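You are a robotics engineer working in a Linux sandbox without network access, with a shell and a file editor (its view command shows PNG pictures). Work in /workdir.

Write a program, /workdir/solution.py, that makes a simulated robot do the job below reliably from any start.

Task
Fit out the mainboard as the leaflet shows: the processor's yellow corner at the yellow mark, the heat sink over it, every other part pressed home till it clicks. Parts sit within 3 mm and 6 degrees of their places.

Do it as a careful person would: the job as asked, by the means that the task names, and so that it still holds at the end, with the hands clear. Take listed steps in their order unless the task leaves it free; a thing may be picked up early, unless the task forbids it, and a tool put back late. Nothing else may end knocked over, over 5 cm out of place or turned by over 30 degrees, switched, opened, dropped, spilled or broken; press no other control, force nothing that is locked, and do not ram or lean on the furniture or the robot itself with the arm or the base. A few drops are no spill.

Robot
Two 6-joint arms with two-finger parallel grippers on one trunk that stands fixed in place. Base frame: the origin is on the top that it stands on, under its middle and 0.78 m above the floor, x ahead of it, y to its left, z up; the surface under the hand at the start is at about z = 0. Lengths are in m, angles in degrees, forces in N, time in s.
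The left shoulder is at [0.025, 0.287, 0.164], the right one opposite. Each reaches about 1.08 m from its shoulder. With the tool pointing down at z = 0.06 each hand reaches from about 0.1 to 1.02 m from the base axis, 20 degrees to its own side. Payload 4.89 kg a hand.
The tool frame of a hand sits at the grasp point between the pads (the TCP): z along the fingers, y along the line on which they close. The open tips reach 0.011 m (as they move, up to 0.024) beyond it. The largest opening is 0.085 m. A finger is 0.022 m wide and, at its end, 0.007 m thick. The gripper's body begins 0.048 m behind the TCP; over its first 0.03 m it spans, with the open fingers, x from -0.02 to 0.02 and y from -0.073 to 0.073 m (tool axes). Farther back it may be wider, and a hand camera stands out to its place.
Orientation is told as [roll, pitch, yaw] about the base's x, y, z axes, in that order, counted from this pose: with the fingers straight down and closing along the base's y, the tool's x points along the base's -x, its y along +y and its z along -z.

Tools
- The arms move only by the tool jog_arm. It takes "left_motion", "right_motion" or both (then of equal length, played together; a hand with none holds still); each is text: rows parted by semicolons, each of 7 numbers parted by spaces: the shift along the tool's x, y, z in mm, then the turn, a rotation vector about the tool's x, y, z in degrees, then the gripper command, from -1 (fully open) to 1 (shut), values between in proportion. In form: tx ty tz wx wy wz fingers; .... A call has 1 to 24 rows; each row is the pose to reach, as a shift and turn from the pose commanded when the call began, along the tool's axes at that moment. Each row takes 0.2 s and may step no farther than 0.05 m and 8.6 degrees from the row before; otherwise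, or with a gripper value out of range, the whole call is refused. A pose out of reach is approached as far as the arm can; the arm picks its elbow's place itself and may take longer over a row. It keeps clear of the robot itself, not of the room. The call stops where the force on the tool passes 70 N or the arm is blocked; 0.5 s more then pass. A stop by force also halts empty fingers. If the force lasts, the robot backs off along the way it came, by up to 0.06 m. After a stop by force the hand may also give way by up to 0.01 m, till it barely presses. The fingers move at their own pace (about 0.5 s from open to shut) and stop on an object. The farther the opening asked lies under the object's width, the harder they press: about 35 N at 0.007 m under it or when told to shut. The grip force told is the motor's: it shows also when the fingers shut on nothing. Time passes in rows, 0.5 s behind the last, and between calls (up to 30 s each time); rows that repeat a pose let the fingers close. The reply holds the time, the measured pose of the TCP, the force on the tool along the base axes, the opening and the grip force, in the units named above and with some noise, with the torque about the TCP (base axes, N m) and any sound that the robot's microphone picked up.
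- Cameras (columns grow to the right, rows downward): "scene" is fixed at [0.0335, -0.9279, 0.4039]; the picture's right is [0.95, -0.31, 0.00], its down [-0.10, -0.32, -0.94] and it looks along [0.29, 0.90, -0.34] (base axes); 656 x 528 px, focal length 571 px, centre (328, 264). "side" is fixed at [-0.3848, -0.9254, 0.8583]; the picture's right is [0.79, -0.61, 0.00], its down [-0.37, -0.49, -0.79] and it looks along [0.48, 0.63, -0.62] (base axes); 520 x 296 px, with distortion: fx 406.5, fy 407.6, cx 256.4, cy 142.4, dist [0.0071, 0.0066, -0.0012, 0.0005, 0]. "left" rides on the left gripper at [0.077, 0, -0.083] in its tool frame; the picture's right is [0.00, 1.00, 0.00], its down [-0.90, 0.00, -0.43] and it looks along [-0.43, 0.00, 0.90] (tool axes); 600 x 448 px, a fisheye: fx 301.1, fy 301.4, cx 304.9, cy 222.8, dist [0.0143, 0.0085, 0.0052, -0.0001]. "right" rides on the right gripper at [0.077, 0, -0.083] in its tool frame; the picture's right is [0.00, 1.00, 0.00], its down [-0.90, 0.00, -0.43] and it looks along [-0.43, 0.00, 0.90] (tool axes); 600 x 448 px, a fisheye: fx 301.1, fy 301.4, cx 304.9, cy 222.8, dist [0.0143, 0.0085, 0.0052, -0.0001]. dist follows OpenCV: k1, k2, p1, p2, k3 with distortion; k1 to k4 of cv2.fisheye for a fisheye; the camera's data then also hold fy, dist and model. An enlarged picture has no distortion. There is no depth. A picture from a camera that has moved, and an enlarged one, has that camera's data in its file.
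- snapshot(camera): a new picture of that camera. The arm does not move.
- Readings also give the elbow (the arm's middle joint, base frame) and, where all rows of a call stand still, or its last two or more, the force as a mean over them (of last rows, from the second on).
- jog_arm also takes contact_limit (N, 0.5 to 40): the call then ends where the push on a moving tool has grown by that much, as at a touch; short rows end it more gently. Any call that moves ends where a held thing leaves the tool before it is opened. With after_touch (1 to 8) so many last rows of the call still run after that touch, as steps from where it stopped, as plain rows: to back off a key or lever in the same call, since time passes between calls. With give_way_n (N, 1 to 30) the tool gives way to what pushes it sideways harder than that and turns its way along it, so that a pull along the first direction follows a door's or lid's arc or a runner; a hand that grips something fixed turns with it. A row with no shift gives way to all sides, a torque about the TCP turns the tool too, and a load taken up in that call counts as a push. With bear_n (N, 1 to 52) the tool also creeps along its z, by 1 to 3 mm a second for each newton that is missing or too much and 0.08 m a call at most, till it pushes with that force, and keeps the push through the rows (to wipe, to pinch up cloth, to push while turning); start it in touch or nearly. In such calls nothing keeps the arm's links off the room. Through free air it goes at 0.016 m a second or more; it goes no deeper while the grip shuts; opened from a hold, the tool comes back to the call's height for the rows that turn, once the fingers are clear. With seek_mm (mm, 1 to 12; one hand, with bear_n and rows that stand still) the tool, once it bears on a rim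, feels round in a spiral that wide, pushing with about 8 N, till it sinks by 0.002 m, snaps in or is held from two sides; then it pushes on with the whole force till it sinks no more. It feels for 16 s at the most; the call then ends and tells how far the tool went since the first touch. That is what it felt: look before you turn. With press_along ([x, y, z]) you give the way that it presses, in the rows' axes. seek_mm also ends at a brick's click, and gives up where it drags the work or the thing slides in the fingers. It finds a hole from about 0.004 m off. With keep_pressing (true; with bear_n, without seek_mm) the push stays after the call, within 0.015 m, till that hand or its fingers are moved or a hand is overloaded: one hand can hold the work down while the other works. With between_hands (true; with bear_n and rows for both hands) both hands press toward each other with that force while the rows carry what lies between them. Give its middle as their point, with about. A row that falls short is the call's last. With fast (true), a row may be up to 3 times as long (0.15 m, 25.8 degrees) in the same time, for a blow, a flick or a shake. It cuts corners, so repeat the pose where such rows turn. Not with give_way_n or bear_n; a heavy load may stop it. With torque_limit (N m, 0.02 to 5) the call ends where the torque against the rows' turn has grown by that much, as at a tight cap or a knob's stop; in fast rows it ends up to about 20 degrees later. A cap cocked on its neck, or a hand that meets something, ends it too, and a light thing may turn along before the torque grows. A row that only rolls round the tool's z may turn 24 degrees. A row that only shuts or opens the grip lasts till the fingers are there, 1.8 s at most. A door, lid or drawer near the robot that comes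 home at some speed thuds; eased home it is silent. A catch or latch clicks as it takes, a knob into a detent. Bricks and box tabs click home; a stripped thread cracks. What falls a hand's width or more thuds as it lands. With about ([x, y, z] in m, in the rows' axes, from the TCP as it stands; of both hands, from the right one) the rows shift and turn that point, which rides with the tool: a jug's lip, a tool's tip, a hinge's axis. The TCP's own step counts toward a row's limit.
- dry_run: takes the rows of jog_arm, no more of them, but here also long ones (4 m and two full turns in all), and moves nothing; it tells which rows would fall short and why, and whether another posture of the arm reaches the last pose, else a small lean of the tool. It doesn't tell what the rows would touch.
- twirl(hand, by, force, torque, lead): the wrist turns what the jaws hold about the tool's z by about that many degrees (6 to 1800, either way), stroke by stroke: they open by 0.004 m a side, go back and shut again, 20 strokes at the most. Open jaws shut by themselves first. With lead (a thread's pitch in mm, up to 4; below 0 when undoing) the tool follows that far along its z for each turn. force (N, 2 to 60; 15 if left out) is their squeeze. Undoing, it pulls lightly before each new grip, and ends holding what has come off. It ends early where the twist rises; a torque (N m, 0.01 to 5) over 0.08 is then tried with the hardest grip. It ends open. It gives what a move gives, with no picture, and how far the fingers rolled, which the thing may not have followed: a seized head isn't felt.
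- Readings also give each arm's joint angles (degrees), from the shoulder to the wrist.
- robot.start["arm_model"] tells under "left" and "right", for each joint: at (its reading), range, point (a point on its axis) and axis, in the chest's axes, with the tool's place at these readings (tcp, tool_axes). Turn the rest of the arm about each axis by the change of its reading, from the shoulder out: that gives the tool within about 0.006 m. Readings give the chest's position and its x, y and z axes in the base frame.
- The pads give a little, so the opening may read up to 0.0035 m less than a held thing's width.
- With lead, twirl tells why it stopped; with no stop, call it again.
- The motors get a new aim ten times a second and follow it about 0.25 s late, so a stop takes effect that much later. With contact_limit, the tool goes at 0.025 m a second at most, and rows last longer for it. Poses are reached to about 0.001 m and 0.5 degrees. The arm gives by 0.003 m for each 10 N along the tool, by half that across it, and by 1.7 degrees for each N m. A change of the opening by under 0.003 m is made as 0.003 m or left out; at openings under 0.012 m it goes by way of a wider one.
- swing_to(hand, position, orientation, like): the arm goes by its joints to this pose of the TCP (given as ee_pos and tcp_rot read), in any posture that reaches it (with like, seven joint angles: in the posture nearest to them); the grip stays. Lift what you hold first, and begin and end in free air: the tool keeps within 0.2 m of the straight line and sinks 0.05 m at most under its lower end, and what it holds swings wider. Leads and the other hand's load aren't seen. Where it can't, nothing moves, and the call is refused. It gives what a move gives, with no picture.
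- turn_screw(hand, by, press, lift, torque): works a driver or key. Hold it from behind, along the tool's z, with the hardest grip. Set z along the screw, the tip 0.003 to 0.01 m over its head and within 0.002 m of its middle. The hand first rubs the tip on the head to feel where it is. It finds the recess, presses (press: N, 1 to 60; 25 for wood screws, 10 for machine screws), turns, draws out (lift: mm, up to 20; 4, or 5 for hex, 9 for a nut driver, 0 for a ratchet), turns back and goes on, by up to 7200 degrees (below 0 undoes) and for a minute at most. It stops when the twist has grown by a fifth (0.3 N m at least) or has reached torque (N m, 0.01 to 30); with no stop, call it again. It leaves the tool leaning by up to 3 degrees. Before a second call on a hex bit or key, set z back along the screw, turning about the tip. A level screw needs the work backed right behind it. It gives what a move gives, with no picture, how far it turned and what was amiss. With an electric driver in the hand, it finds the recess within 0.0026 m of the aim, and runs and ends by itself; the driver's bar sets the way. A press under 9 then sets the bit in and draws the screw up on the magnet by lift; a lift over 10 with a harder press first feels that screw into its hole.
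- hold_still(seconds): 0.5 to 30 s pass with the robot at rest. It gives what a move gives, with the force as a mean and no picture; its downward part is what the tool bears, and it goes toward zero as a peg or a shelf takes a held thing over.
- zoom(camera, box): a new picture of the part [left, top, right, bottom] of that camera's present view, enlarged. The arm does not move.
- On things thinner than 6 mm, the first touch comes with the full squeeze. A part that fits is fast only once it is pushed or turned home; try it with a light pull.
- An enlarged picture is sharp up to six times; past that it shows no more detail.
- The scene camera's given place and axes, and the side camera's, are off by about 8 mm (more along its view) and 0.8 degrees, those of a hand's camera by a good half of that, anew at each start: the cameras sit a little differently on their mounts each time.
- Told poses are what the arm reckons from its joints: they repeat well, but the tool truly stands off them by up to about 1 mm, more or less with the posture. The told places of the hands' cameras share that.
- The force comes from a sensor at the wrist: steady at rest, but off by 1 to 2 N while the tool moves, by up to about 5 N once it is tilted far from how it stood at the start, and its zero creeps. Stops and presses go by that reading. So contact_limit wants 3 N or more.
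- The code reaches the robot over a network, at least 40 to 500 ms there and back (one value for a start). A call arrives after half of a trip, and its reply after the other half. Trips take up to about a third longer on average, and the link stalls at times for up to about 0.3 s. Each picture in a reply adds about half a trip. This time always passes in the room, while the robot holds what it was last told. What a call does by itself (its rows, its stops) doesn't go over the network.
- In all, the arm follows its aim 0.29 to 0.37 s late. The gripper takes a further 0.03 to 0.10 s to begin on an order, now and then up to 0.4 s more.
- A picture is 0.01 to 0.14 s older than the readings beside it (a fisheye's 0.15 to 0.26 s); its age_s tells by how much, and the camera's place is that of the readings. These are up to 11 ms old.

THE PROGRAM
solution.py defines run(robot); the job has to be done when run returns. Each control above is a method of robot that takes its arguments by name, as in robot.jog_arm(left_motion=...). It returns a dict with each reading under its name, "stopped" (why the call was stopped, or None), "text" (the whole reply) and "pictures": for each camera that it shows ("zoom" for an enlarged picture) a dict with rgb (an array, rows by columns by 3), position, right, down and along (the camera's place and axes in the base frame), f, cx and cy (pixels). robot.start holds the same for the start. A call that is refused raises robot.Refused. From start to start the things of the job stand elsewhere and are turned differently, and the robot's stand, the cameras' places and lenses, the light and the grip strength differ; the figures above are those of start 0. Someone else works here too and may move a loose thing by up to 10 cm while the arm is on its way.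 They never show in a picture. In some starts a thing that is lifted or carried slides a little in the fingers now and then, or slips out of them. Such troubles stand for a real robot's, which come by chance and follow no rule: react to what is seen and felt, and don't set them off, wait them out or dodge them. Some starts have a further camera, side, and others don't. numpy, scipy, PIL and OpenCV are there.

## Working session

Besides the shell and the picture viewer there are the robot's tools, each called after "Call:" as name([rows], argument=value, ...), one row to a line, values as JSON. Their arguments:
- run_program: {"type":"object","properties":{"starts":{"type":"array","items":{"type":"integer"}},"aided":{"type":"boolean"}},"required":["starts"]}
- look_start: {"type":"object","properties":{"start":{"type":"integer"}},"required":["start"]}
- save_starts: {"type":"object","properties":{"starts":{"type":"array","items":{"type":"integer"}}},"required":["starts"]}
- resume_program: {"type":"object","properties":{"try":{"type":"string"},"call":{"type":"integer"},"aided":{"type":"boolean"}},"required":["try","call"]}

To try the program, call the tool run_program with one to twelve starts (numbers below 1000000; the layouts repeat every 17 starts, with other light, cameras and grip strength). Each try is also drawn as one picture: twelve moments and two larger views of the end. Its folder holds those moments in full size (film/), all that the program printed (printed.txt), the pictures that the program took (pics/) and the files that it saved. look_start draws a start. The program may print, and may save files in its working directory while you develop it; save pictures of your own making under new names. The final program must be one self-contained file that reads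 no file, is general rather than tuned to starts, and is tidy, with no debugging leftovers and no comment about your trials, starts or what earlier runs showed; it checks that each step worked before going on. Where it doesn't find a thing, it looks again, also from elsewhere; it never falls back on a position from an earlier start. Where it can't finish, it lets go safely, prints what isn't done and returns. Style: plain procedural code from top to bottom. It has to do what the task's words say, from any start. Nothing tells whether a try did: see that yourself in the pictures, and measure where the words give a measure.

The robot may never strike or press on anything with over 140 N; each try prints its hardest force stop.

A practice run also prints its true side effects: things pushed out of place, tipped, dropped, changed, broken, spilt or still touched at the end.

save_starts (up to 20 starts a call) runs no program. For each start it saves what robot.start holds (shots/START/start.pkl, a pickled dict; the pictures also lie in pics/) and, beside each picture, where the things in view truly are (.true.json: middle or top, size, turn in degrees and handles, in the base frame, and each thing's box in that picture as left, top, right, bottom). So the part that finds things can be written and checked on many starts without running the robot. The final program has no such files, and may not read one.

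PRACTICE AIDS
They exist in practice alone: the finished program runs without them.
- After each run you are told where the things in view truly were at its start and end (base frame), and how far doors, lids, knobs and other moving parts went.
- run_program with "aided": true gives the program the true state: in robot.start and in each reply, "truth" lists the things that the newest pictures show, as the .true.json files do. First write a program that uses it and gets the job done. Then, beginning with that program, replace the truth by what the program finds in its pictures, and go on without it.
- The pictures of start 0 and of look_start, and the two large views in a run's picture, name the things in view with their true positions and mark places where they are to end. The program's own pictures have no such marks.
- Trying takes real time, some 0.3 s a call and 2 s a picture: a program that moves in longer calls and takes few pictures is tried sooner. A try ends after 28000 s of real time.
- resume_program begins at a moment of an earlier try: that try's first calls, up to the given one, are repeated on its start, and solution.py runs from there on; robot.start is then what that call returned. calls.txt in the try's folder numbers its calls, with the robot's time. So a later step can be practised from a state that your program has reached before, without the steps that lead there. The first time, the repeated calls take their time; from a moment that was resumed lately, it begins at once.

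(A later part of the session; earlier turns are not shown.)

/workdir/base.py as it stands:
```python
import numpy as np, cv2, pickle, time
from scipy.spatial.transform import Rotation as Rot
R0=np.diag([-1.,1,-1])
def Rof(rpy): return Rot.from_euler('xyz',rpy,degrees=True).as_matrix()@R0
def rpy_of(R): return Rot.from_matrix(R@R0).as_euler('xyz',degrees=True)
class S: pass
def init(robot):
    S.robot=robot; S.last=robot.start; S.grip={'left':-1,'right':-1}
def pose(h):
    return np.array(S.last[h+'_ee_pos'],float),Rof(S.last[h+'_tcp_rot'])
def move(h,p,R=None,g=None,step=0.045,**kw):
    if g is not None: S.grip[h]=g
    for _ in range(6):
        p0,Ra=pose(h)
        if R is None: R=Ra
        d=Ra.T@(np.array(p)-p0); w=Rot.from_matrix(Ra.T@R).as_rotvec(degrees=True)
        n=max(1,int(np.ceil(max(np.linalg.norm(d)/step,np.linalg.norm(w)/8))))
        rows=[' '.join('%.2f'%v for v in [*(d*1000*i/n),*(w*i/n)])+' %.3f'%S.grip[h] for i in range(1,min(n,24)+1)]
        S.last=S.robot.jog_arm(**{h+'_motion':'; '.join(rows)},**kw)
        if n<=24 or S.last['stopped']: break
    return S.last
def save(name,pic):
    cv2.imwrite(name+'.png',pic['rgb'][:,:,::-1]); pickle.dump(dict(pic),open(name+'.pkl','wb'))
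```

View /workdir/v/t.png

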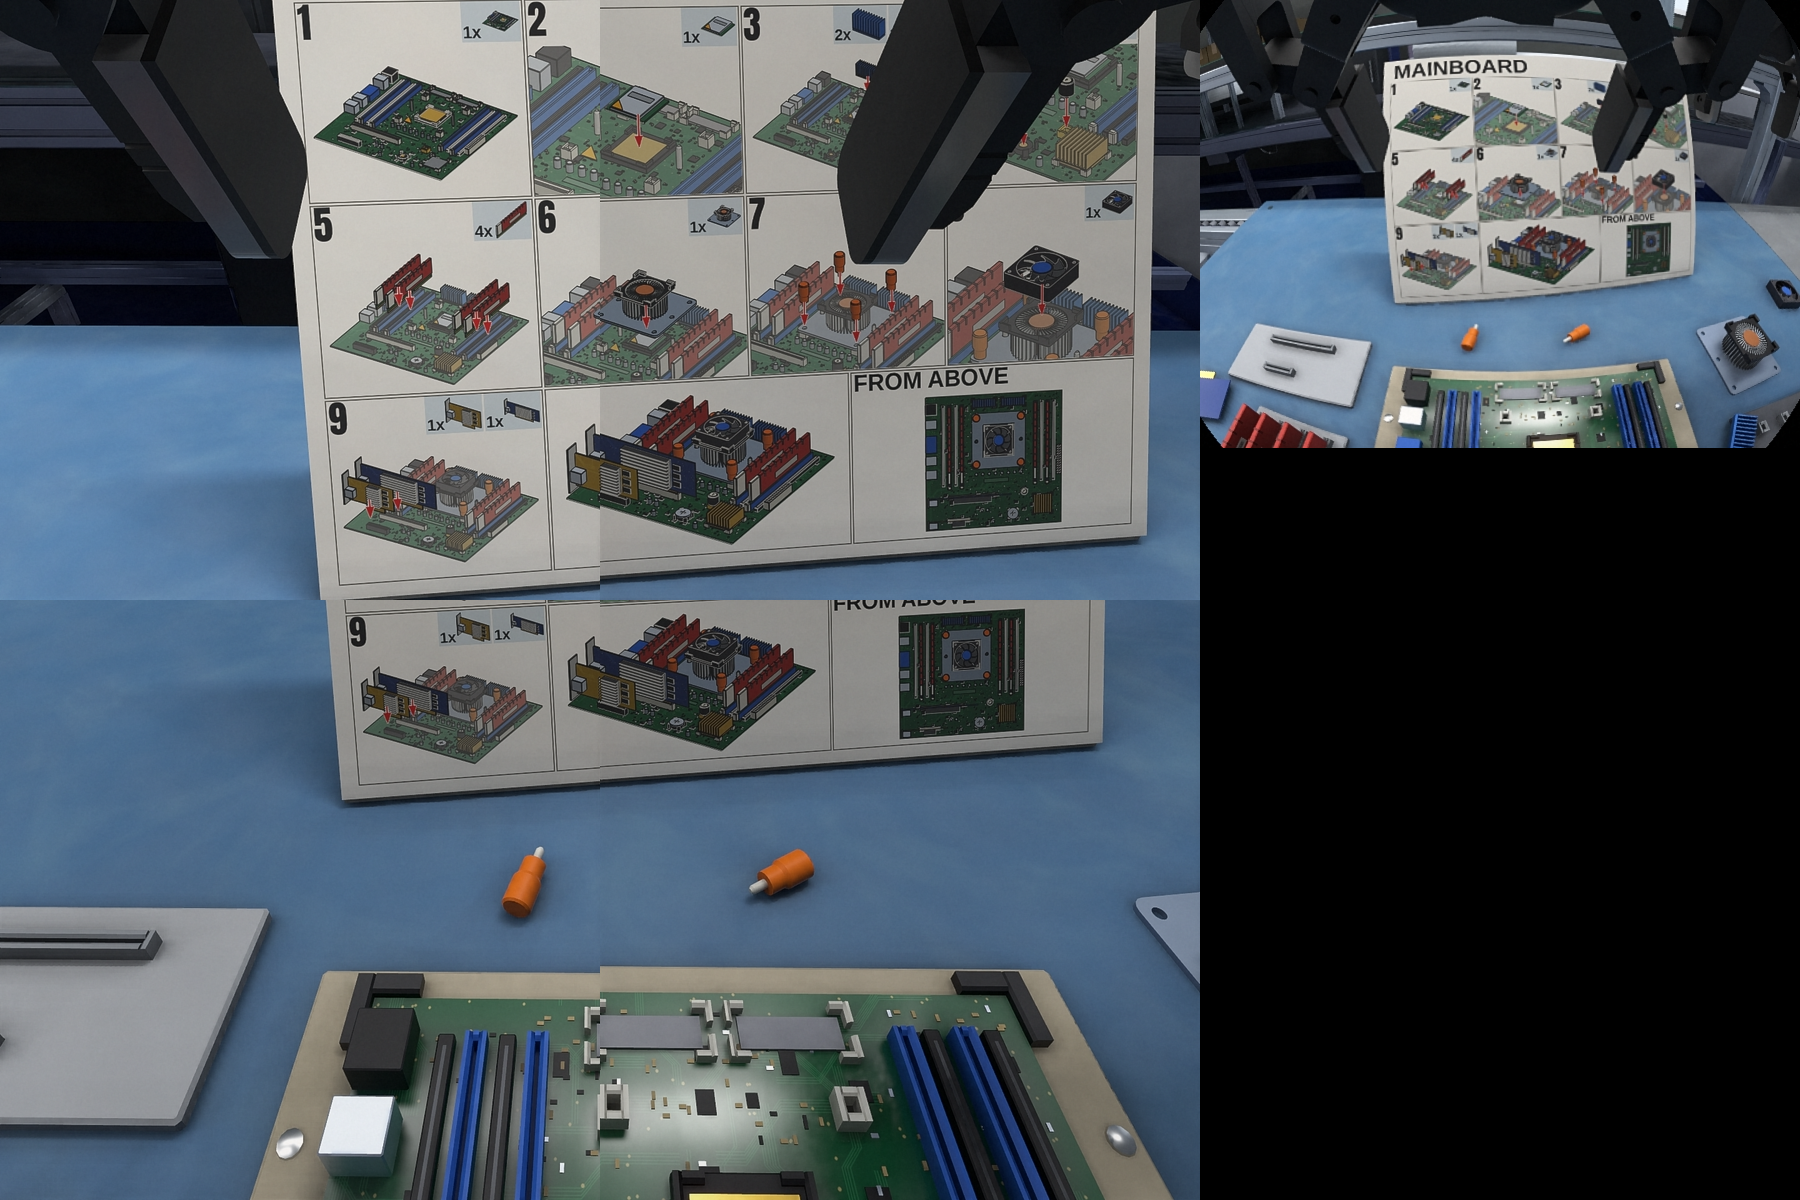

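```bash
cd /workdir; cat >> base.py <<'E'
CAM_P=np.array([0.077,0,-0.083]); CAM_R=np.array([[0,1,0],[-0.9033,0,-0.4292],[-0.4292,0,0.9033]]).T
def proj(pic,P):
    P=np.atleast_2d(np.array(P,float))-pic['position']
    x,y,z=P@pic['right'],P@pic['down'],P@pic['along']
    if pic.get('model')=='fisheye':
        r=np.hypot(x,y)+1e-12; th=np.arctan2(r,z); k=pic['dist']
        d=th*(1+k[0]*th**2+k[1]*th**4+k[2]*th**6+k[3]*th**8)
        return np.c_[pic['cx']+pic['f']*d*x/r,pic['cy']+pic['fy']*d*y/r]
    return np.c_[pic['cx']+pic['f']*x/z,pic['cy']+pic['f']*y/z]
def campic(h):
    p,R=pose(h); C=R@CAM_R; d=dict(S.robot.start['pictures'][h])
    d.update(position=p+R@CAM_P,right=C[:,0],down=C[:,1],along=C[:,2]); return d
def zoom_on(h,P,rad):
    c=campic(h); pts=[np.array(P)+rad*(a*c['right']+b*c['down']) for a in(-1,1) for b in(-1,1)]
    uv=proj(c,pts); b=[*uv.min(0),*uv.max(0)]
    b=[max(0,b[0]),max(0,b[1]),min(600,b[2]),min(448,b[3])]
    r=S.robot.zoom(camera=h,box=[float(x) for x in b]); return r['pictures']['zoom']
def cam_to(h,C,pitch=25.4,yaw=0,roll=0):
    R=Rof([roll,pitch,yaw]); return move(h,np.array(C)-R@CAM_P,R)
E
cat > e1.py <<'E'
def run(robot):
    init(robot)
    move('right',[0.45,-0.4,0.3])
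    r=move('left',[0.50,0.02,0.30],Rof([0,-35,0]))
    r=robot.snapshot(camera='left'); save('a',r['pictures']['left'])
    k=0
    for y in (40,110,180):
        for x in (140,220,300,380,460):
            z=robot.zoom(camera='left',box=[x-50,y+20,x+50,y+120])['pictures']['zoom']; save('L%d'%k,z); k+=1
    cam_to('left',[0.36,0.03,0.30])
    save('b',robot.snapshot(camera='left')['pictures']['left'])
    k=0
    for x in (0.27,0.36,0.45):
        for y in (-0.06,0.03,0.12):
            save('B%d'%k,zoom_on('left',[x,y,0.01],0.05)); k+=1
    cam_to('left',[0.36,0.33,0.30])
    save('c',robot.snapshot(camera='left')['pictures']['left'])
    cam_to('right',[0.36,-0.28,0.30])
    save('d',robot.snapshot(camera='right')['pictures']['right'])
E
cat base.py e1.py > solution.py
```

```text
(no output)
```

Call:
run_program(starts=[1])

```text
start 1: the program ran to its end; ended at 18 s after 33 calls; force stops 0; side effects: none; picture: runs/004_start1/film.png
truly, at the start (base frame, m): processor middle [0.28, -0.222, 0.017], turned -90.0 degrees; round heat sink middle [0.48, -0.25, 0.018], turned -84.0 degrees; chipset heat sink middle [0.149, -0.237, 0.009], turned 21.0 degrees; regulator heat sink middle [0.378, -0.187, 0.014], turned -28.0 degrees; regulator heat sink middle [0.361, -0.356, 0.015], turned -135.0 degrees; coin cell middle [0.28, -0.28, 0.017], turned -90.0 degrees; beeper middle [0.214, -0.201, 0.007], turned 176.0 degrees; red memory stick middle [0.333, 0.284, 0.026], turned -94.0 degrees; red memory stick middle [0.331, 0.257, 0.026], turned -94.0 degrees; red memory stick middle [0.329, 0.23, 0.026], turned -94.0 degrees; red memory stick middle [0.327, 0.203, 0.026], turned -94.0 degrees; push pin middle [0.53, -0.039, 0.007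], turned 118.0 degrees; push pin middle [0.531, 0.076, 0.007], turned -17.0 degrees; push pin middle [0.197, -0.07, 0.007], turned -100.0 degrees; push pin middle [0.374, -0.466, 0.007], turned 137.0 degrees; processor fan middle [0.554, -0.406, 0.008], turned 171.0 degrees
truly, at the end (base frame, m): processor middle [0.28, -0.222, 0.017], turned -90.0 degrees; round heat sink middle [0.48, -0.25, 0.018], turned -84.0 degrees; chipset heat sink middle [0.149, -0.237, 0.009], turned 21.0 degrees; regulator heat sink middle [0.378, -0.187, 0.014], turned -28.0 degrees; regulator heat sink middle [0.361, -0.356, 0.015], turned -135.0 degrees; coin cell middle [0.28, -0.28, 0.017], turned -90.0 degrees; beeper middle [0.214, -0.201, 0.007], turned 176.0 degrees; red memory stick middle [0.333, 0.284, 0.026], turned -94.0 degrees; red memory stick middle [0.331, 0.257, 0.026], turned -94.0 degrees; red memory stick middle [0.329, 0.23, 0.026], turned -94.0 degrees; red memory stick middle [0.327, 0.203, 0.026], turned -94.0 degrees; push pin middle [0.53, -0.039, 0.007], turned 118.0 degrees; push pin middle [0.531, 0.076, 0.007], turned -17.0 degrees; push pin middle [0.197, -0.07, 0.007], turned -100.0 degrees; push pin middle [0.374, -0.466, 0.007], turned 137.0 degrees; processor fan middle [0.554, -0.406, 0.008], turned 171.0 degrees
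```

```bash
cd /workdir; cat > grid.py <<'E'
import cv2,numpy as np,sys
# usage: grid.py out cols size [flip] files...
out,cols,size=sys.argv[1],int(sys.argv[2]),int(sys.argv[3]); fs=sys.argv[4:]; flip=False
if fs[0]=='flip': flip=True; fs=fs[1:]
ims=[]
for f in fs:
    im=cv2.imread(f)
    if flip: im=np.ascontiguousarray(im[::-1,::-1])
    s=size/max(im.shape[:2]); im=cv2.resize(im,None,fx=s,fy=s,interpolation=cv2.INTER_AREA if s<1 else cv2.INTER_CUBIC)
    cv2.putText(im,f.split('/')[-1][:-4],(3,14),0,0.5,(0,255,255),1)
    ims.append(im)
H=max(i.shape[0] for i in ims); W=max(i.shape[1] for i in ims)
ims=[np.pad(i,((0,H-i.shape[0]),(0,W-i.shape[1]),(0,0))) for i in ims]
while len(ims)%cols: ims.append(np.zeros_like(ims[0]))
cv2.imwrite(out,np.vstack([np.hstack(ims[i:i+cols]) for i in range(0,len(ims),cols)]))
E
d=runs/004_start1; python3 grid.py v/t.png 3 600 flip $d/L{13,12,11,8,7,6,3,2,1}.png; python3 grid.py v/t2.png 3 600 flip $d/B{8,7,6,5,4,3,2,1,0}.png;  python3 grid.py v/t3.png 2 600 flip $d/{a,b,c,d}.png
```

```text
(no output)
```

View /workdir/v/t.png

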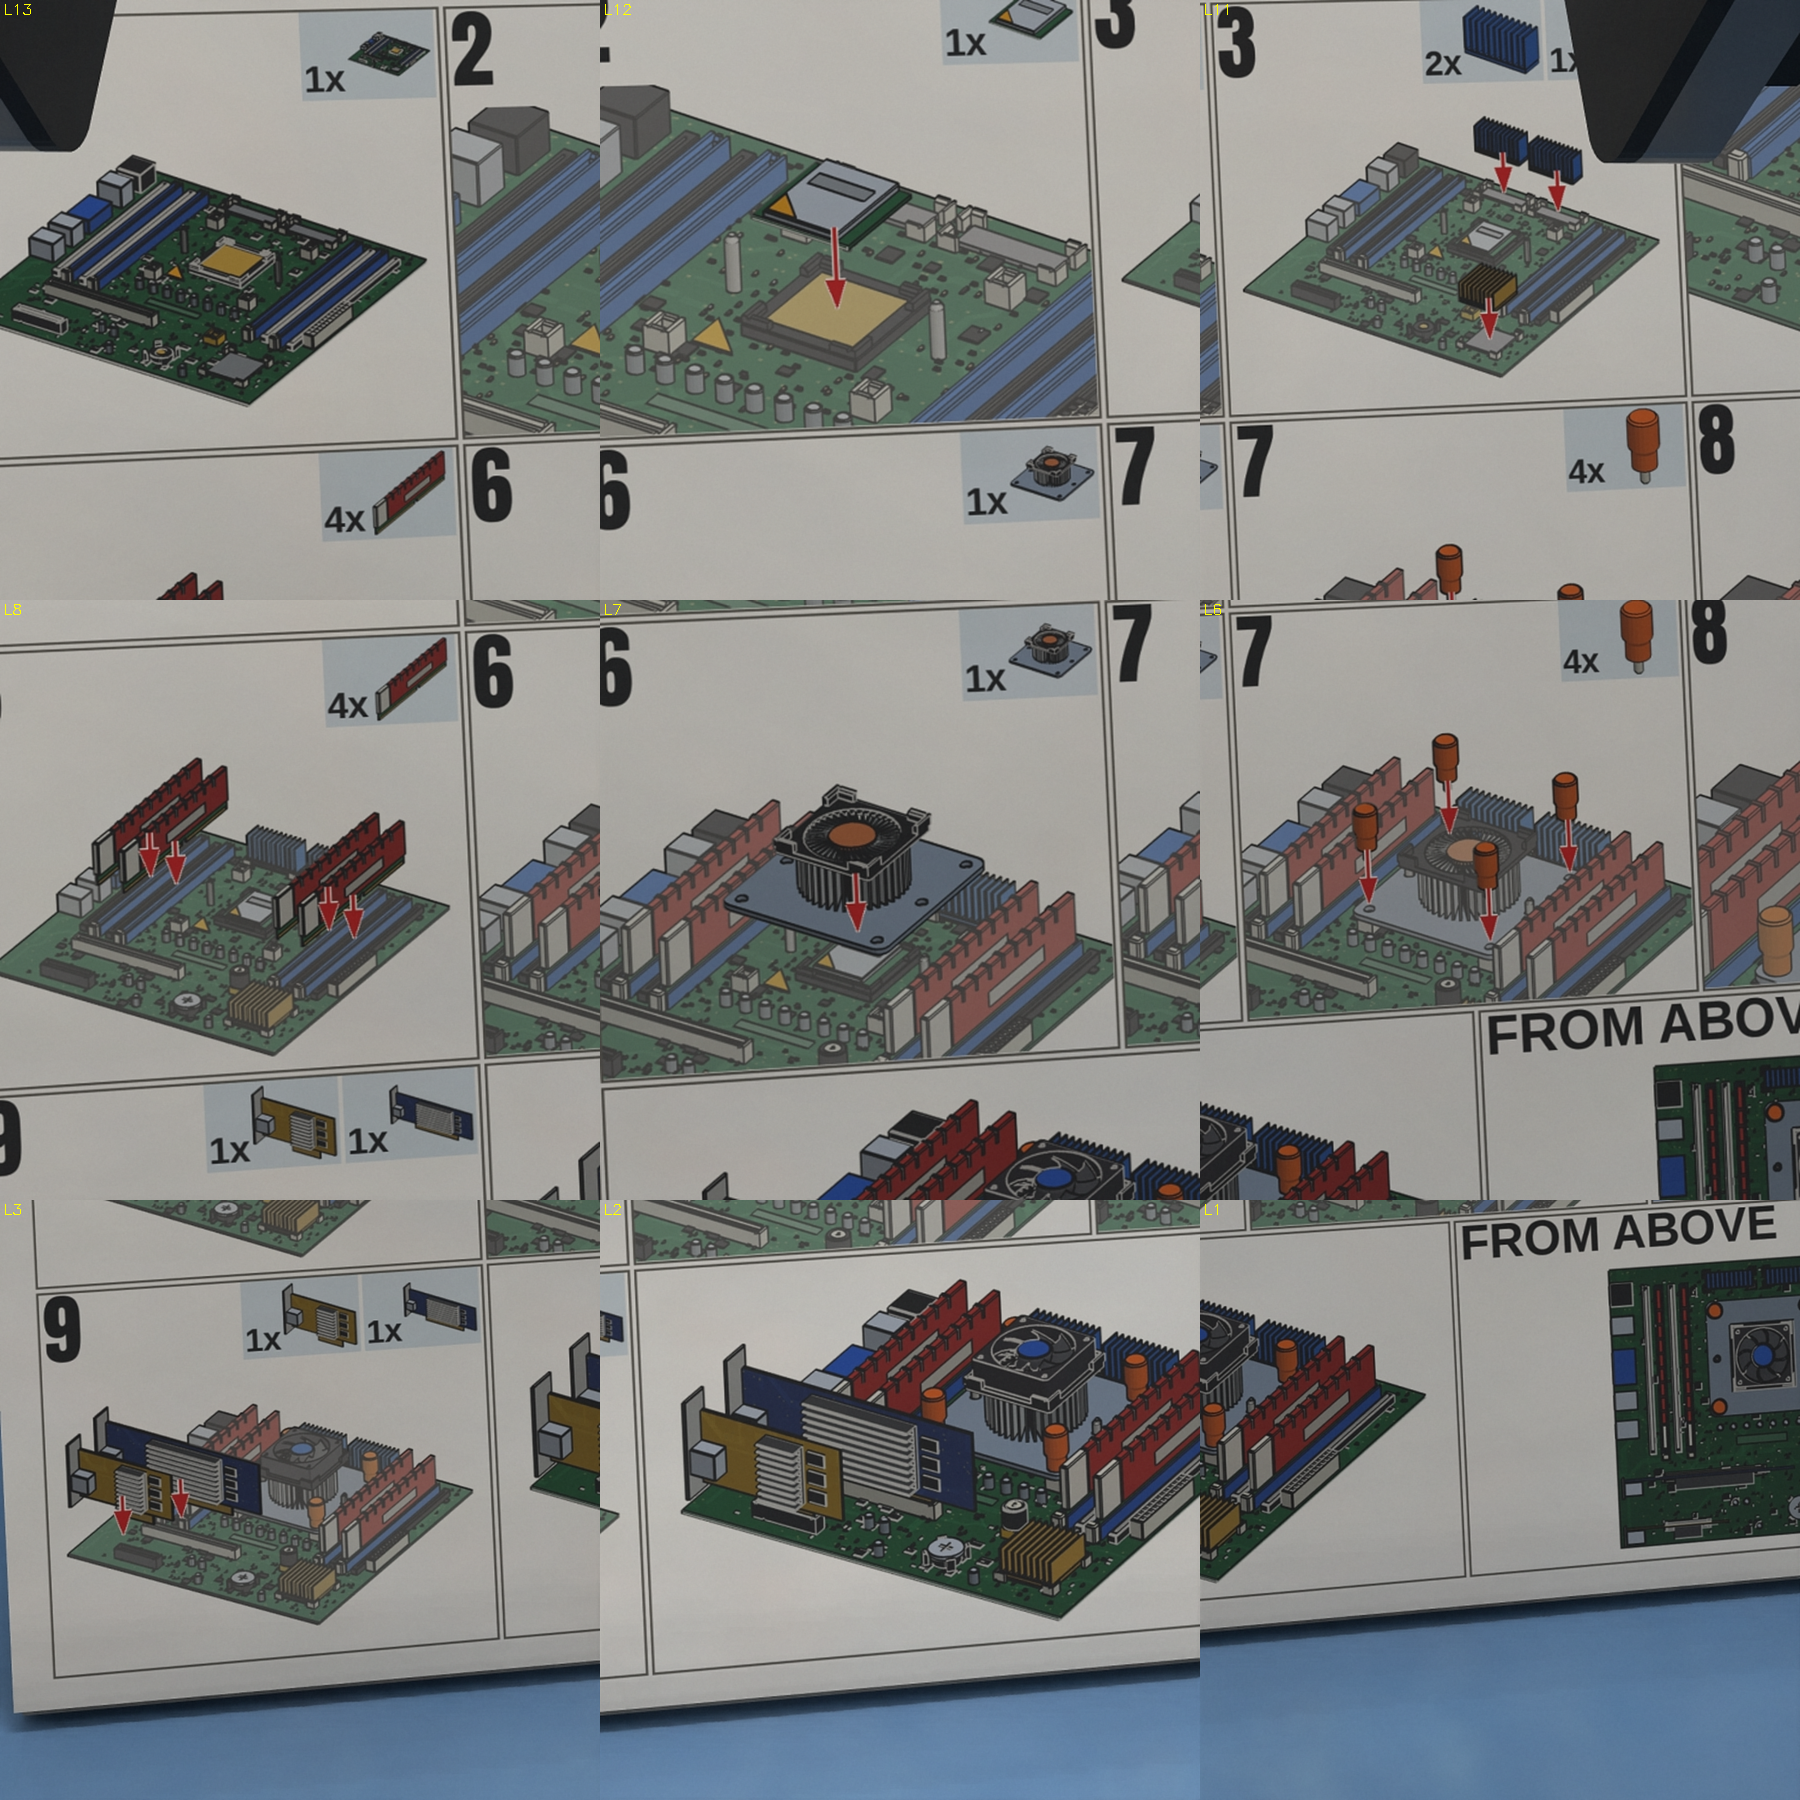

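View /workdir/v/t2.png

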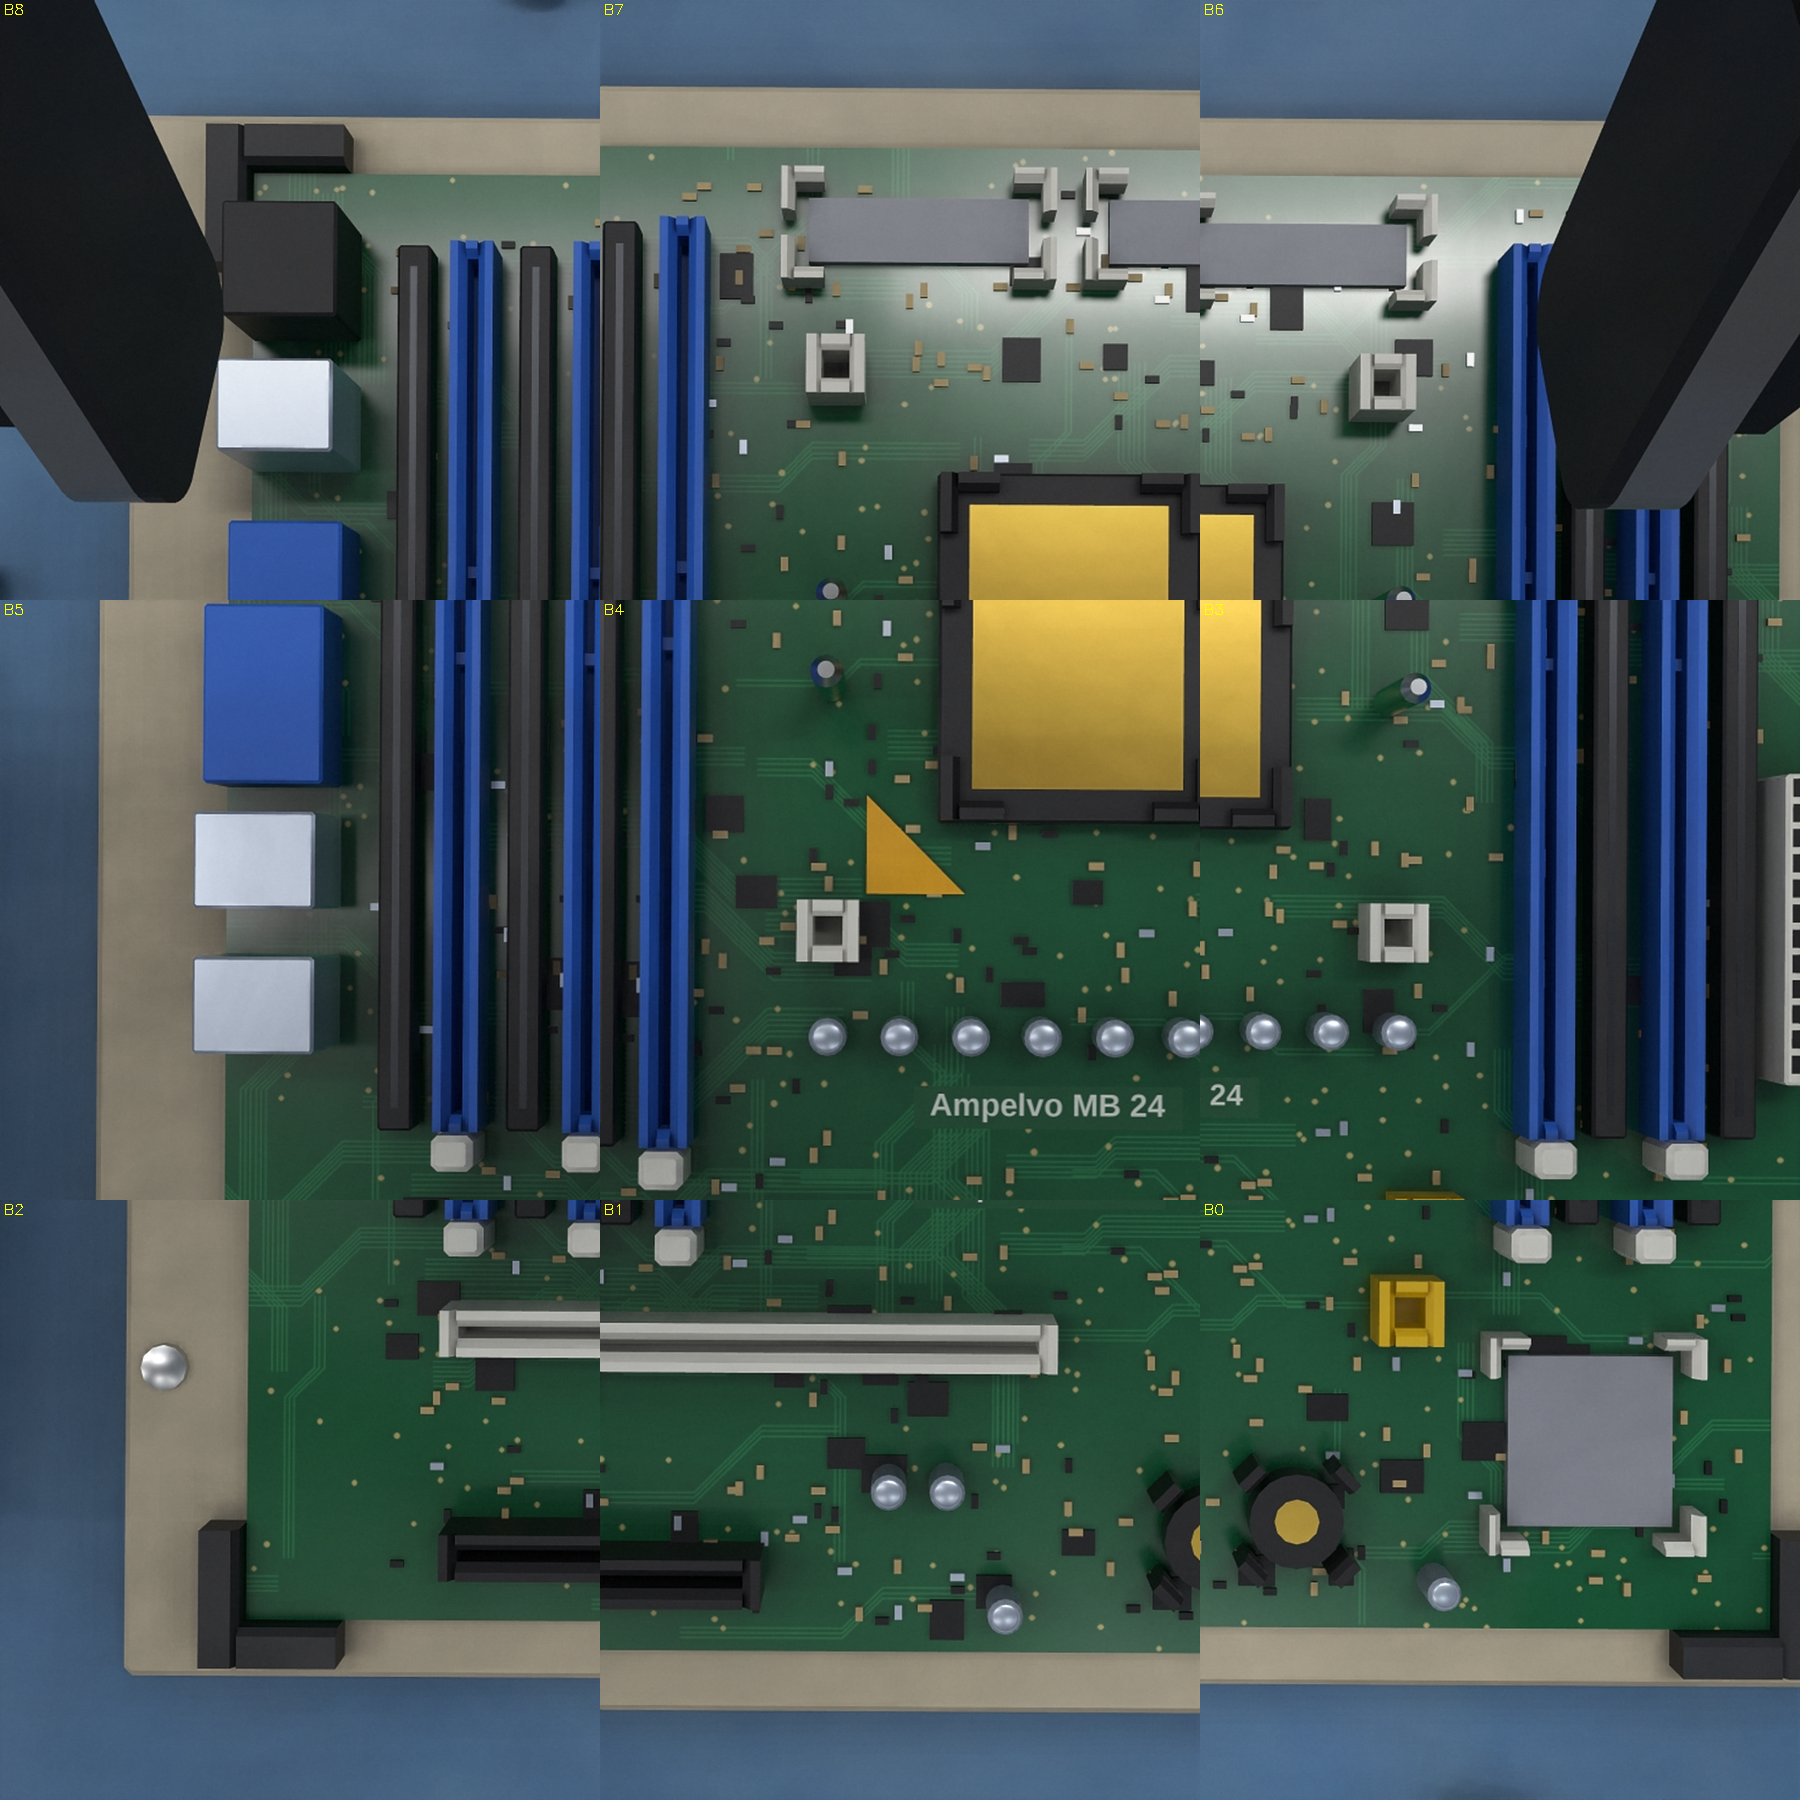

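View /workdir/v/t3.png

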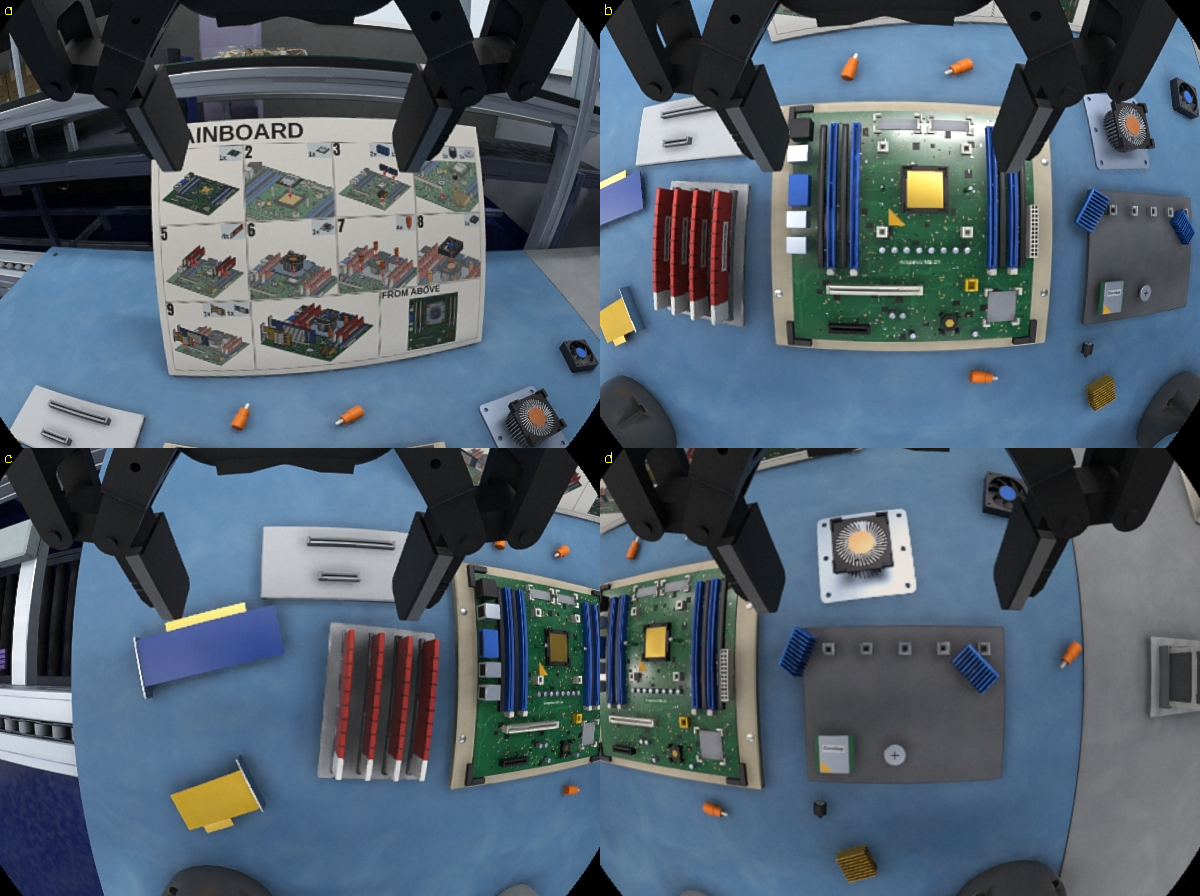

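```bash
cd /workdir; cat >> base.py <<'E'
def save(name,pic):
    pic=dict(pic)
    for h in('left','right'): pic[h+'_pose']=pose(h); pic[h+'_width']=S.last[h+'_width']; pic[h+'_q']=S.last[h+'_joint angles']
    cv2.imwrite(name+'.png',pic['rgb'][:,:,::-1]); pickle.dump(pic,open(name+'.pkl','wb'))
def aim(h,P,dist,pitch,yaw,up=0,roll=0):
    R=Rot.from_euler('z',yaw,degrees=True).as_matrix()@Rof([roll,pitch,0]); C=R@CAM_R
    d=C[:,2]*np.cos(np.radians(up))-C[:,1]*np.sin(np.radians(up))
    r=move(h,np.array(P)-d*dist-R@CAM_P,R)
    S.last=S.robot.hold_still(seconds=0.5)
    if r['stopped']: print('STOP',r['stopped'])
E
cat > e1.py <<'E'
def run(robot):
    init(robot)
    for h,o,park in (('left','right',[0.4,-0.45,0.3]),('right','left',[0.4,0.45,0.3])):
        move(o,park,Rof([0,0,0]))
        P=[0.36,0.0,0.01]; k=0
        for dist,pitch,yaw,roll in [(0.22,25,0,0),(0.22,0,0,0),(0.22,0,-45,0),(0.22,0,-90,0),(0.22,0,-135,0),(0.22,0,-90,0),(0.22,0,45,0),(0.22,0,90,0),(0.22,0,135,0),(0.22,0,60,0),(0.32,0,0,0),(0.22,-20,0,0),(0.22,10,0,20),(0.22,10,0,-20)]:
            aim(h,P,dist,pitch,yaw,0,roll)
            print(h,k,S.last[h+'_ee_pos'],S.last[h+'_tcp_rot'],S.last[h+'_joint angles'],S.last[h+'_wrist_force'])
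            save('%s%d'%(h,k),zoom_on(h,P,0.07)); k+=1
        aim(h,[0.3,0.45 if h=='left' else -0.45,0],0.25,0,0)
        for i,g in enumerate([-1,-0.5,0,0.5,0.8,1]):
            move(h,pose(h)[0],g=g); S.last=robot.hold_still(seconds=1)
            print(g,S.last[h+'_width'],S.last[h+'_gripper_force'])
            save('%sf%d'%(h,i),robot.zoom(camera=h,box=[140,150,470,440])['pictures']['zoom'])
        move(h,pose(h)[0],g=-1)
    print(S.last['text'])
E
cat base.py e1.py > solution.py
```

```text
(no output)
```

Call:
run_program(starts=[1])

```text
start 1: the program ran to its end; ended at 153 s after 128 calls; force stops 0; side effects: none; picture: runs/005_start1/film.png
truly, at the start (base frame, m): processor middle [0.28, -0.222, 0.017], turned -90.0 degrees; round heat sink middle [0.48, -0.25, 0.018], turned -84.0 degrees; chipset heat sink middle [0.149, -0.237, 0.009], turned 21.0 degrees; regulator heat sink middle [0.378, -0.187, 0.014], turned -28.0 degrees; regulator heat sink middle [0.361, -0.356, 0.015], turned -135.0 degrees; coin cell middle [0.28, -0.28, 0.017], turned -90.0 degrees; beeper middle [0.214, -0.201, 0.007], turned 176.0 degrees; red memory stick middle [0.333, 0.284, 0.026], turned -94.0 degrees; red memory stick middle [0.331, 0.257, 0.026], turned -94.0 degrees; red memory stick middle [0.329, 0.23, 0.026], turned -94.0 degrees; red memory stick middle [0.327, 0.203, 0.026], turned -94.0 degrees; push pin middle [0.53, -0.039, 0.007], turned 118.0 degrees; push pin middle [0.531, 0.076, 0.007], turned -17.0 degrees; push pin middle [0.197, -0.07, 0.007], turned -100.0 degrees; push pin middle [0.374, -0.466, 0.007], turned 137.0 degrees; processor fan middle [0.554, -0.406, 0.008], turned 171.0 degrees
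truly, at the end (base frame, m): processor middle [0.28, -0.222, 0.017], turned -90.0 degrees; round heat sink middle [0.48, -0.25, 0.018], turned -84.0 degrees; chipset heat sink middle [0.149, -0.237, 0.009], turned 21.0 degrees; regulator heat sink middle [0.378, -0.187, 0.014], turned -28.0 degrees; regulator heat sink middle [0.361, -0.356, 0.015], turned -135.0 degrees; coin cell middle [0.28, -0.28, 0.017], turned -90.0 degrees; beeper middle [0.214, -0.201, 0.007], turned 176.0 degrees; red memory stick middle [0.333, 0.284, 0.026], turned -94.0 degrees; red memory stick middle [0.331, 0.257, 0.026], turned -94.0 degrees; red memory stick middle [0.329, 0.23, 0.026], turned -94.0 degrees; red memory stick middle [0.327, 0.203, 0.026], turned -94.0 degrees; push pin middle [0.53, -0.039, 0.007], turned 118.0 degrees; push pin middle [0.531, 0.076, 0.007], turned -17.0 degrees; push pin middle [0.197, -0.07, 0.007], turned -100.0 degrees; push pin middle [0.374, -0.466, 0.007], turned 137.0 degrees; processor fan middle [0.554, -0.406, 0.008], turned 171.0 degrees
0 28.8
right 0 [0.3924, 0.0002, 0.1226] [0.1, 25.1, 0.2] [31.2, 20.7, 0.0, 97.1, 96.0, 77.3, 28.6] [-0.6, 0.0, -0.5]
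right 1 [0.3426, -0.0004, 0.1263] [0.1, -0.3, 0.0] [40.7, 8.2, 0.0, 115.5, 123.9, 90.1, 40.7] [0.2, -0.9, 0.7]
right 2 [0.3478, 0.0129, 0.1256] [-0.3, -0.2, -45.1] [41.6, 10.2, 0.0, 112.9, 122.9, 90.2, 86.7] [-0.8, 0.0, 0.3]
right 3 [0.36, 0.017, 0.1257] [0.2, 0.4, -89.7] [40.8, 11.2, 0.0, 111.8, 123.4, 89.8, 130.5] [-0.3, 0.1, 0.0]
right 4 [0.3728, 0.0117, 0.1254] [-0.1, -0.1, -135.2] [39.5, 11.8, 0.0, 111.0, 122.7, 89.9, 174.7] [0.1, -0.2, 0.1]
right 5 [0.3593, 0.0183, 0.1251] [0.0, -0.2, -90.0] [41.1, 11.5, 0.0, 111.4, 122.8, 90.1, 131.1] [-0.3, 0.5, -0.2]
right 6 [0.3475, -0.0125, 0.1265] [0.1, 0.0, 45.0] [39.1, 7.3, 0.0, 116.3, 123.6, 89.9, -5.9] [0.0, -0.2, 0.4]
right 7 [0.3607, -0.0176, 0.1257] [0.2, -0.1, 90.1] [37.7, 7.8, 0.0, 115.8, 123.6, 89.9, -52.4] [-0.7, 0.3, -0.1]
right 8 [0.3722, -0.0123, 0.1253] [0.1, 0.2, 134.8] [37.5, 9.4, 0.0, 114.1, 123.3, 90.2, -97.3] [-0.3, 0.0, 0.2]
right 9 [0.3509, -0.0151, 0.1257] [-0.1, 0.1, 60.1] [38.8, 7.4, 0.0, 116.3, 123.7, 90.1, -21.3] [-0.1, 0.4, 0.5]
right 10 [0.3, 0.0, 0.216] [0.4, 0.1, 0.0] [44.0, -0.8, 0.0, 110.3, 109.7, 89.6, 44.0] [0.3, 0.3, -0.6]
right 11 [0.304, -0.0004, 0.1131] [-0.2, -20.3, 0.1] [51.8, 6.2, 0.0, 127.0, 146.0, 105.9, 50.0] [0.7, -0.1, 1.0]
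right 12 [0.3619, -0.04, 0.1197] [19.9, 10.3, -0.3] [23.8, 3.4, 0.0, 124.9, 127.5, 67.7, 25.7] [-1.9, -0.6, -0.5]
right 13 [0.3608, 0.0399, 0.1209] [-19.9, 9.6, 0.2] [45.9, 24.8, 0.0, 90.8, 94.7, 97.2, 45.4] [0.3, -0.3, 0.3]
-1 0.0853 0.0
-0.5 0.0641 0.1
0 0.042 0.1
0.5 0.0212 0.2
0.8 0.0084 0.2
1 0.0 25.9
clock: 153.1
left_ee_pos: [0.3998, 0.4494, 0.3004]
left_tcp_rot: [-0.1, 0.0, 0.2]
left_wrist_force: [0.6, -0.4, -0.7]
left_mean force: [0.42, -0.25, -0.56]
left_wrist_torque: [0.04, 0.1, -0.03]
left_width: 0.0853
left_gripper_force: 0.1
left_joint angles: [-28.2, -24.8, 0.0, 115.8, 91.0, 89.9, -27.9]
left_elbow: [-0.0937, 0.3301, 0.55]
right_ee_pos: [0.2697, -0.45, 0.1427]
right_tcp_rot: [-0.2, 0.3, -0.1]
right_wrist_force: [0.3, 1.2, 0.3]
right_mean force: [0.09, 0.99, 0.04]
right_wrist_torque: [-0.18, 0.07, 0.01]
right_width: 0.0853
right_gripper_force: 0.0
right_joint angles: [-46.9, -49.3, 0.0, 147.6, 98.2, 90.4, -46.7]
right_elbow: [-0.1547, -0.18, 0.441]
right joints allow a turn about the tool's z of: [220.0, -120.0]
chest position: [-0.0002, 0.0001, 0.1641]
chest axes: [[1.0, 0.0, 0.0], [0.0, 1.0, 0.0], [0.0, 0.0, 1.0]]
```

```bash
cd /workdir; d=runs/005_start1; python3 grid.py v/t.png 5 360 $d/left{0,1,2,4,10,11,12}.png $d/leftf{0,2,5}.png; cat > ba.py <<'E'
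import numpy as np,cv2,pickle,sys
from scipy.spatial.transform import Rotation as Rot
from scipy.optimize import least_squares
def load(f): return pickle.load(open(f,'rb'))
def pose_of(p,x):
    C=np.c_[p['right'],p['down'],p['along']]; U,_,Vt=np.linalg.svd(C); C=U@Vt
    return p['position']+C@x[:3], C@Rot.from_rotvec(x[3:6]).as_matrix()
def ortho(p,x,c,z,half,res):
    o,C=pose_of(p,x); n=int(2*half/res); g=(np.arange(n)-n/2+.5)*res
    X,Y=np.meshgrid(g,g,indexing='ij'); P=np.stack([c[0]-X,c[1]-Y,np.full_like(X,z)],-1)
    q=(P-o)@C; u=p['cx']+p['f']*q[...,0]/q[...,2]; v=p['cy']+p['f']*q[...,1]/q[...,2]
    return cv2.remap(p['rgb'],u.astype('f4'),v.astype('f4'),cv2.INTER_LINEAR),u,v
def calib(pics,c,off=0.0,verbose=True):
    x=np.zeros(6); sift=cv2.SIFT_create(3000,contrastThreshold=0.02); F=[]
    for p in pics:
        im,u,v=ortho(p,x,c,0.011,0.09,0.0002)
        g=cv2.cvtColor(im,cv2.COLOR_RGB2GRAY); kp,_=sift.detectAndCompute(g,None)
        kp={(round(k.pt[0],1),round(k.pt[1],1)):cv2.KeyPoint(k.pt[0],k.pt[1],k.size,0,k.response,k.octave) for k in kp}
        kp,de=sift.compute(g,list(kp.values()))
        pts=np.array([k.pt for k in kp],'f4')
        uv=np.c_[cv2.remap(u.astype('f4'),pts[None,:,0]-.25,pts[None,:,1]-.25,1)[0],cv2.remap(v.astype('f4'),pts[None,:,0]-.25,pts[None,:,1]-.25,1)[0]]
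        F.append((pts,de,uv))
    bf=cv2.BFMatcher(); tr={}
    for j in range(1,len(pics)):
        for m,n in bf.knnMatch(F[0][1],F[j][1],k=2):
            if m.distance<0.7*n.distance and np.linalg.norm(F[0][0][m.queryIdx]-F[j][0][m.trainIdx])<100:
                tr.setdefault(m.queryIdx,[(0,F[0][2][m.queryIdx])]).append((j,F[j][2][m.trainIdx]))
    tr=[t for t in tr.values() if len(t)>=6]
    I=np.array([i for i,t in enumerate(tr) for _ in t]); J=np.array([j for t in tr for j,_ in t]); UV=np.array([u for t in tr for _,u in t])+off
    K=np.array([[p['f'],p['cx'],p['cy']] for p in pics])[J]
    d=np.c_[(UV-K[:,1:])/K[:,:1],np.ones(len(J))]; d/=np.linalg.norm(d,axis=1)[:,None]
    w=np.ones(len(J))
    def res(x,ret=False):
        oc=[pose_of(p,x) for p in pics]
        O=np.array([a for a,_ in oc]); C=np.array([b for _,b in oc])
        if len(x)>6: O=O+x[6:].reshape(-1,3)
        D=np.einsum('nij,nj->ni',C[J],d); M=np.eye(3)-D[:,:,None]*D[:,None,:]
        A=np.zeros((len(tr),3,3)); b=np.zeros((len(tr),3))
        np.add.at(A,I,M*w[:,None,None]); np.add.at(b,I,np.einsum('nij,nj->ni',M,O[J])*w[:,None])
        X=np.linalg.solve(A,b[...,None])[...,0]; r=np.einsum('nij,nj->ni',M,X[I]-O[J])*1000
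        if ret: return r,X
        return np.r_[(r*np.sqrt(w)[:,None]).ravel(),x[6:]*1000*0.3]
    for s in (3,1,.5,.3,.2):
        x=least_squares(res,x,x_scale=1e-3).x; r,X=res(x,True); e=np.linalg.norm(r,axis=1); w=1/(1+(e/s)**2)**2
    if verbose:
        print(len(tr),'tracks',x[:3]*1000,np.degrees(x[3:]),'med',np.median(e))
        for j in range(len(pics)): print(j,(J==j).sum(),np.median(r[J==j],axis=0).round(2),np.median(e[J==j]).round(2))
        h,b=np.histogram(X[:,2]*1000,np.arange(5,20,0.25)); print([(float(a),int(c)) for a,c in zip(b,h) if c>3])
    return x,X
if __name__=='__main__':
  for h in('left','right'):
    pics=[load(f'runs/005_start1/{h}{i}.pkl') for i in range(14)]
    print(pics[0]['f'])
    for off in (0,0.5):
        x,X=calib(pics,[0.36,0],off,off==0.5); print(off,x[:3]*1000,np.degrees(x[3:]))
    np.save(f'cal_{h}_1.npy',x)
E
python3 ba.py
```

```text
943.1
0 [-3.25456517 -0.14798659  2.38123742] [-0.02460244  0.40510961 -0.60963541]
172 tracks [-3.36445551 -0.24571274  2.39166855] [-0.02044095  0.40376753 -0.65380071] med 0.10547273390253753
0 172 [-0.09 -0.06  0.01] 0.12
1 106 [ 0.03 -0.01  0.01] 0.05
2 112 [ 0.05  0.03 -0.  ] 0.07
3 131 [ 0.09 -0.11  0.04] 0.15
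4 99 [-0.09  0.09  0.02] 0.14
5 132 [ 0.01  0.02 -0.01] 0.04
6 127 [ 0.02 -0.04 -0.01] 0.05
7 136 [-0.19 -0.01  0.03] 0.19
8 106 [ 0.04  0.04 -0.01] 0.06
9 109 [ 0.16 -0.02  0.  ] 0.17
10 90 [0.01 0.02 0.01] 0.04
11 107 [ 0.01 -0.01  0.01] 0.04
12 104 [-0.09 -0.06 -0.03] 0.12
13 115 [ 0.03  0.29 -0.08] 0.3
[(11.75, 34), (12.0, 92), (12.25, 12), (12.5, 19), (12.75, 5)]
0.5 [-3.36445551 -0.24571274  2.39166855] [-0.02044095  0.40376753 -0.65380071]
944.4
0 [-4.50405127 -1.91110343  7.11549549] [0.1552732  1.00772967 0.69723943]
150 tracks [-4.60748017 -2.00301555  7.08617195] [0.16087833 1.00530226 0.65044393] med 0.10465633920399002
0 150 [ 0.06  0.03 -0.01] 0.08
1 93 [-0.02 -0.17 -0.02] 0.18
2 105 [-0.01  0.11 -0.03] 0.12
3 124 [-0.04 -0.1   0.05] 0.12
4 89 [-0.03  0.03  0.  ] 0.05
5 122 [ 0.06  0.02 -0.02] 0.08
6 99 [ 0.06 -0.24 -0.09] 0.27
7 113 [-0.1  -0.02  0.01] 0.11
8 100 [0.02 0.07 0.02] 0.09
9 87 [ 0.03 -0.01 -0.  ] 0.04
10 81 [-0.02  0.   -0.01] 0.04
11 88 [ 0.06 -0.11  0.04] 0.14
12 82 [-0.05  0.17  0.06] 0.19
13 101 [-0.04  0.06 -0.02] 0.09
[(11.75, 21), (12.0, 79), (12.25, 13), (12.5, 18), (12.75, 11)]
0.5 [-4.60748017 -2.00301555  7.08617195] [0.16087833 1.00530226 0.65044393]
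```

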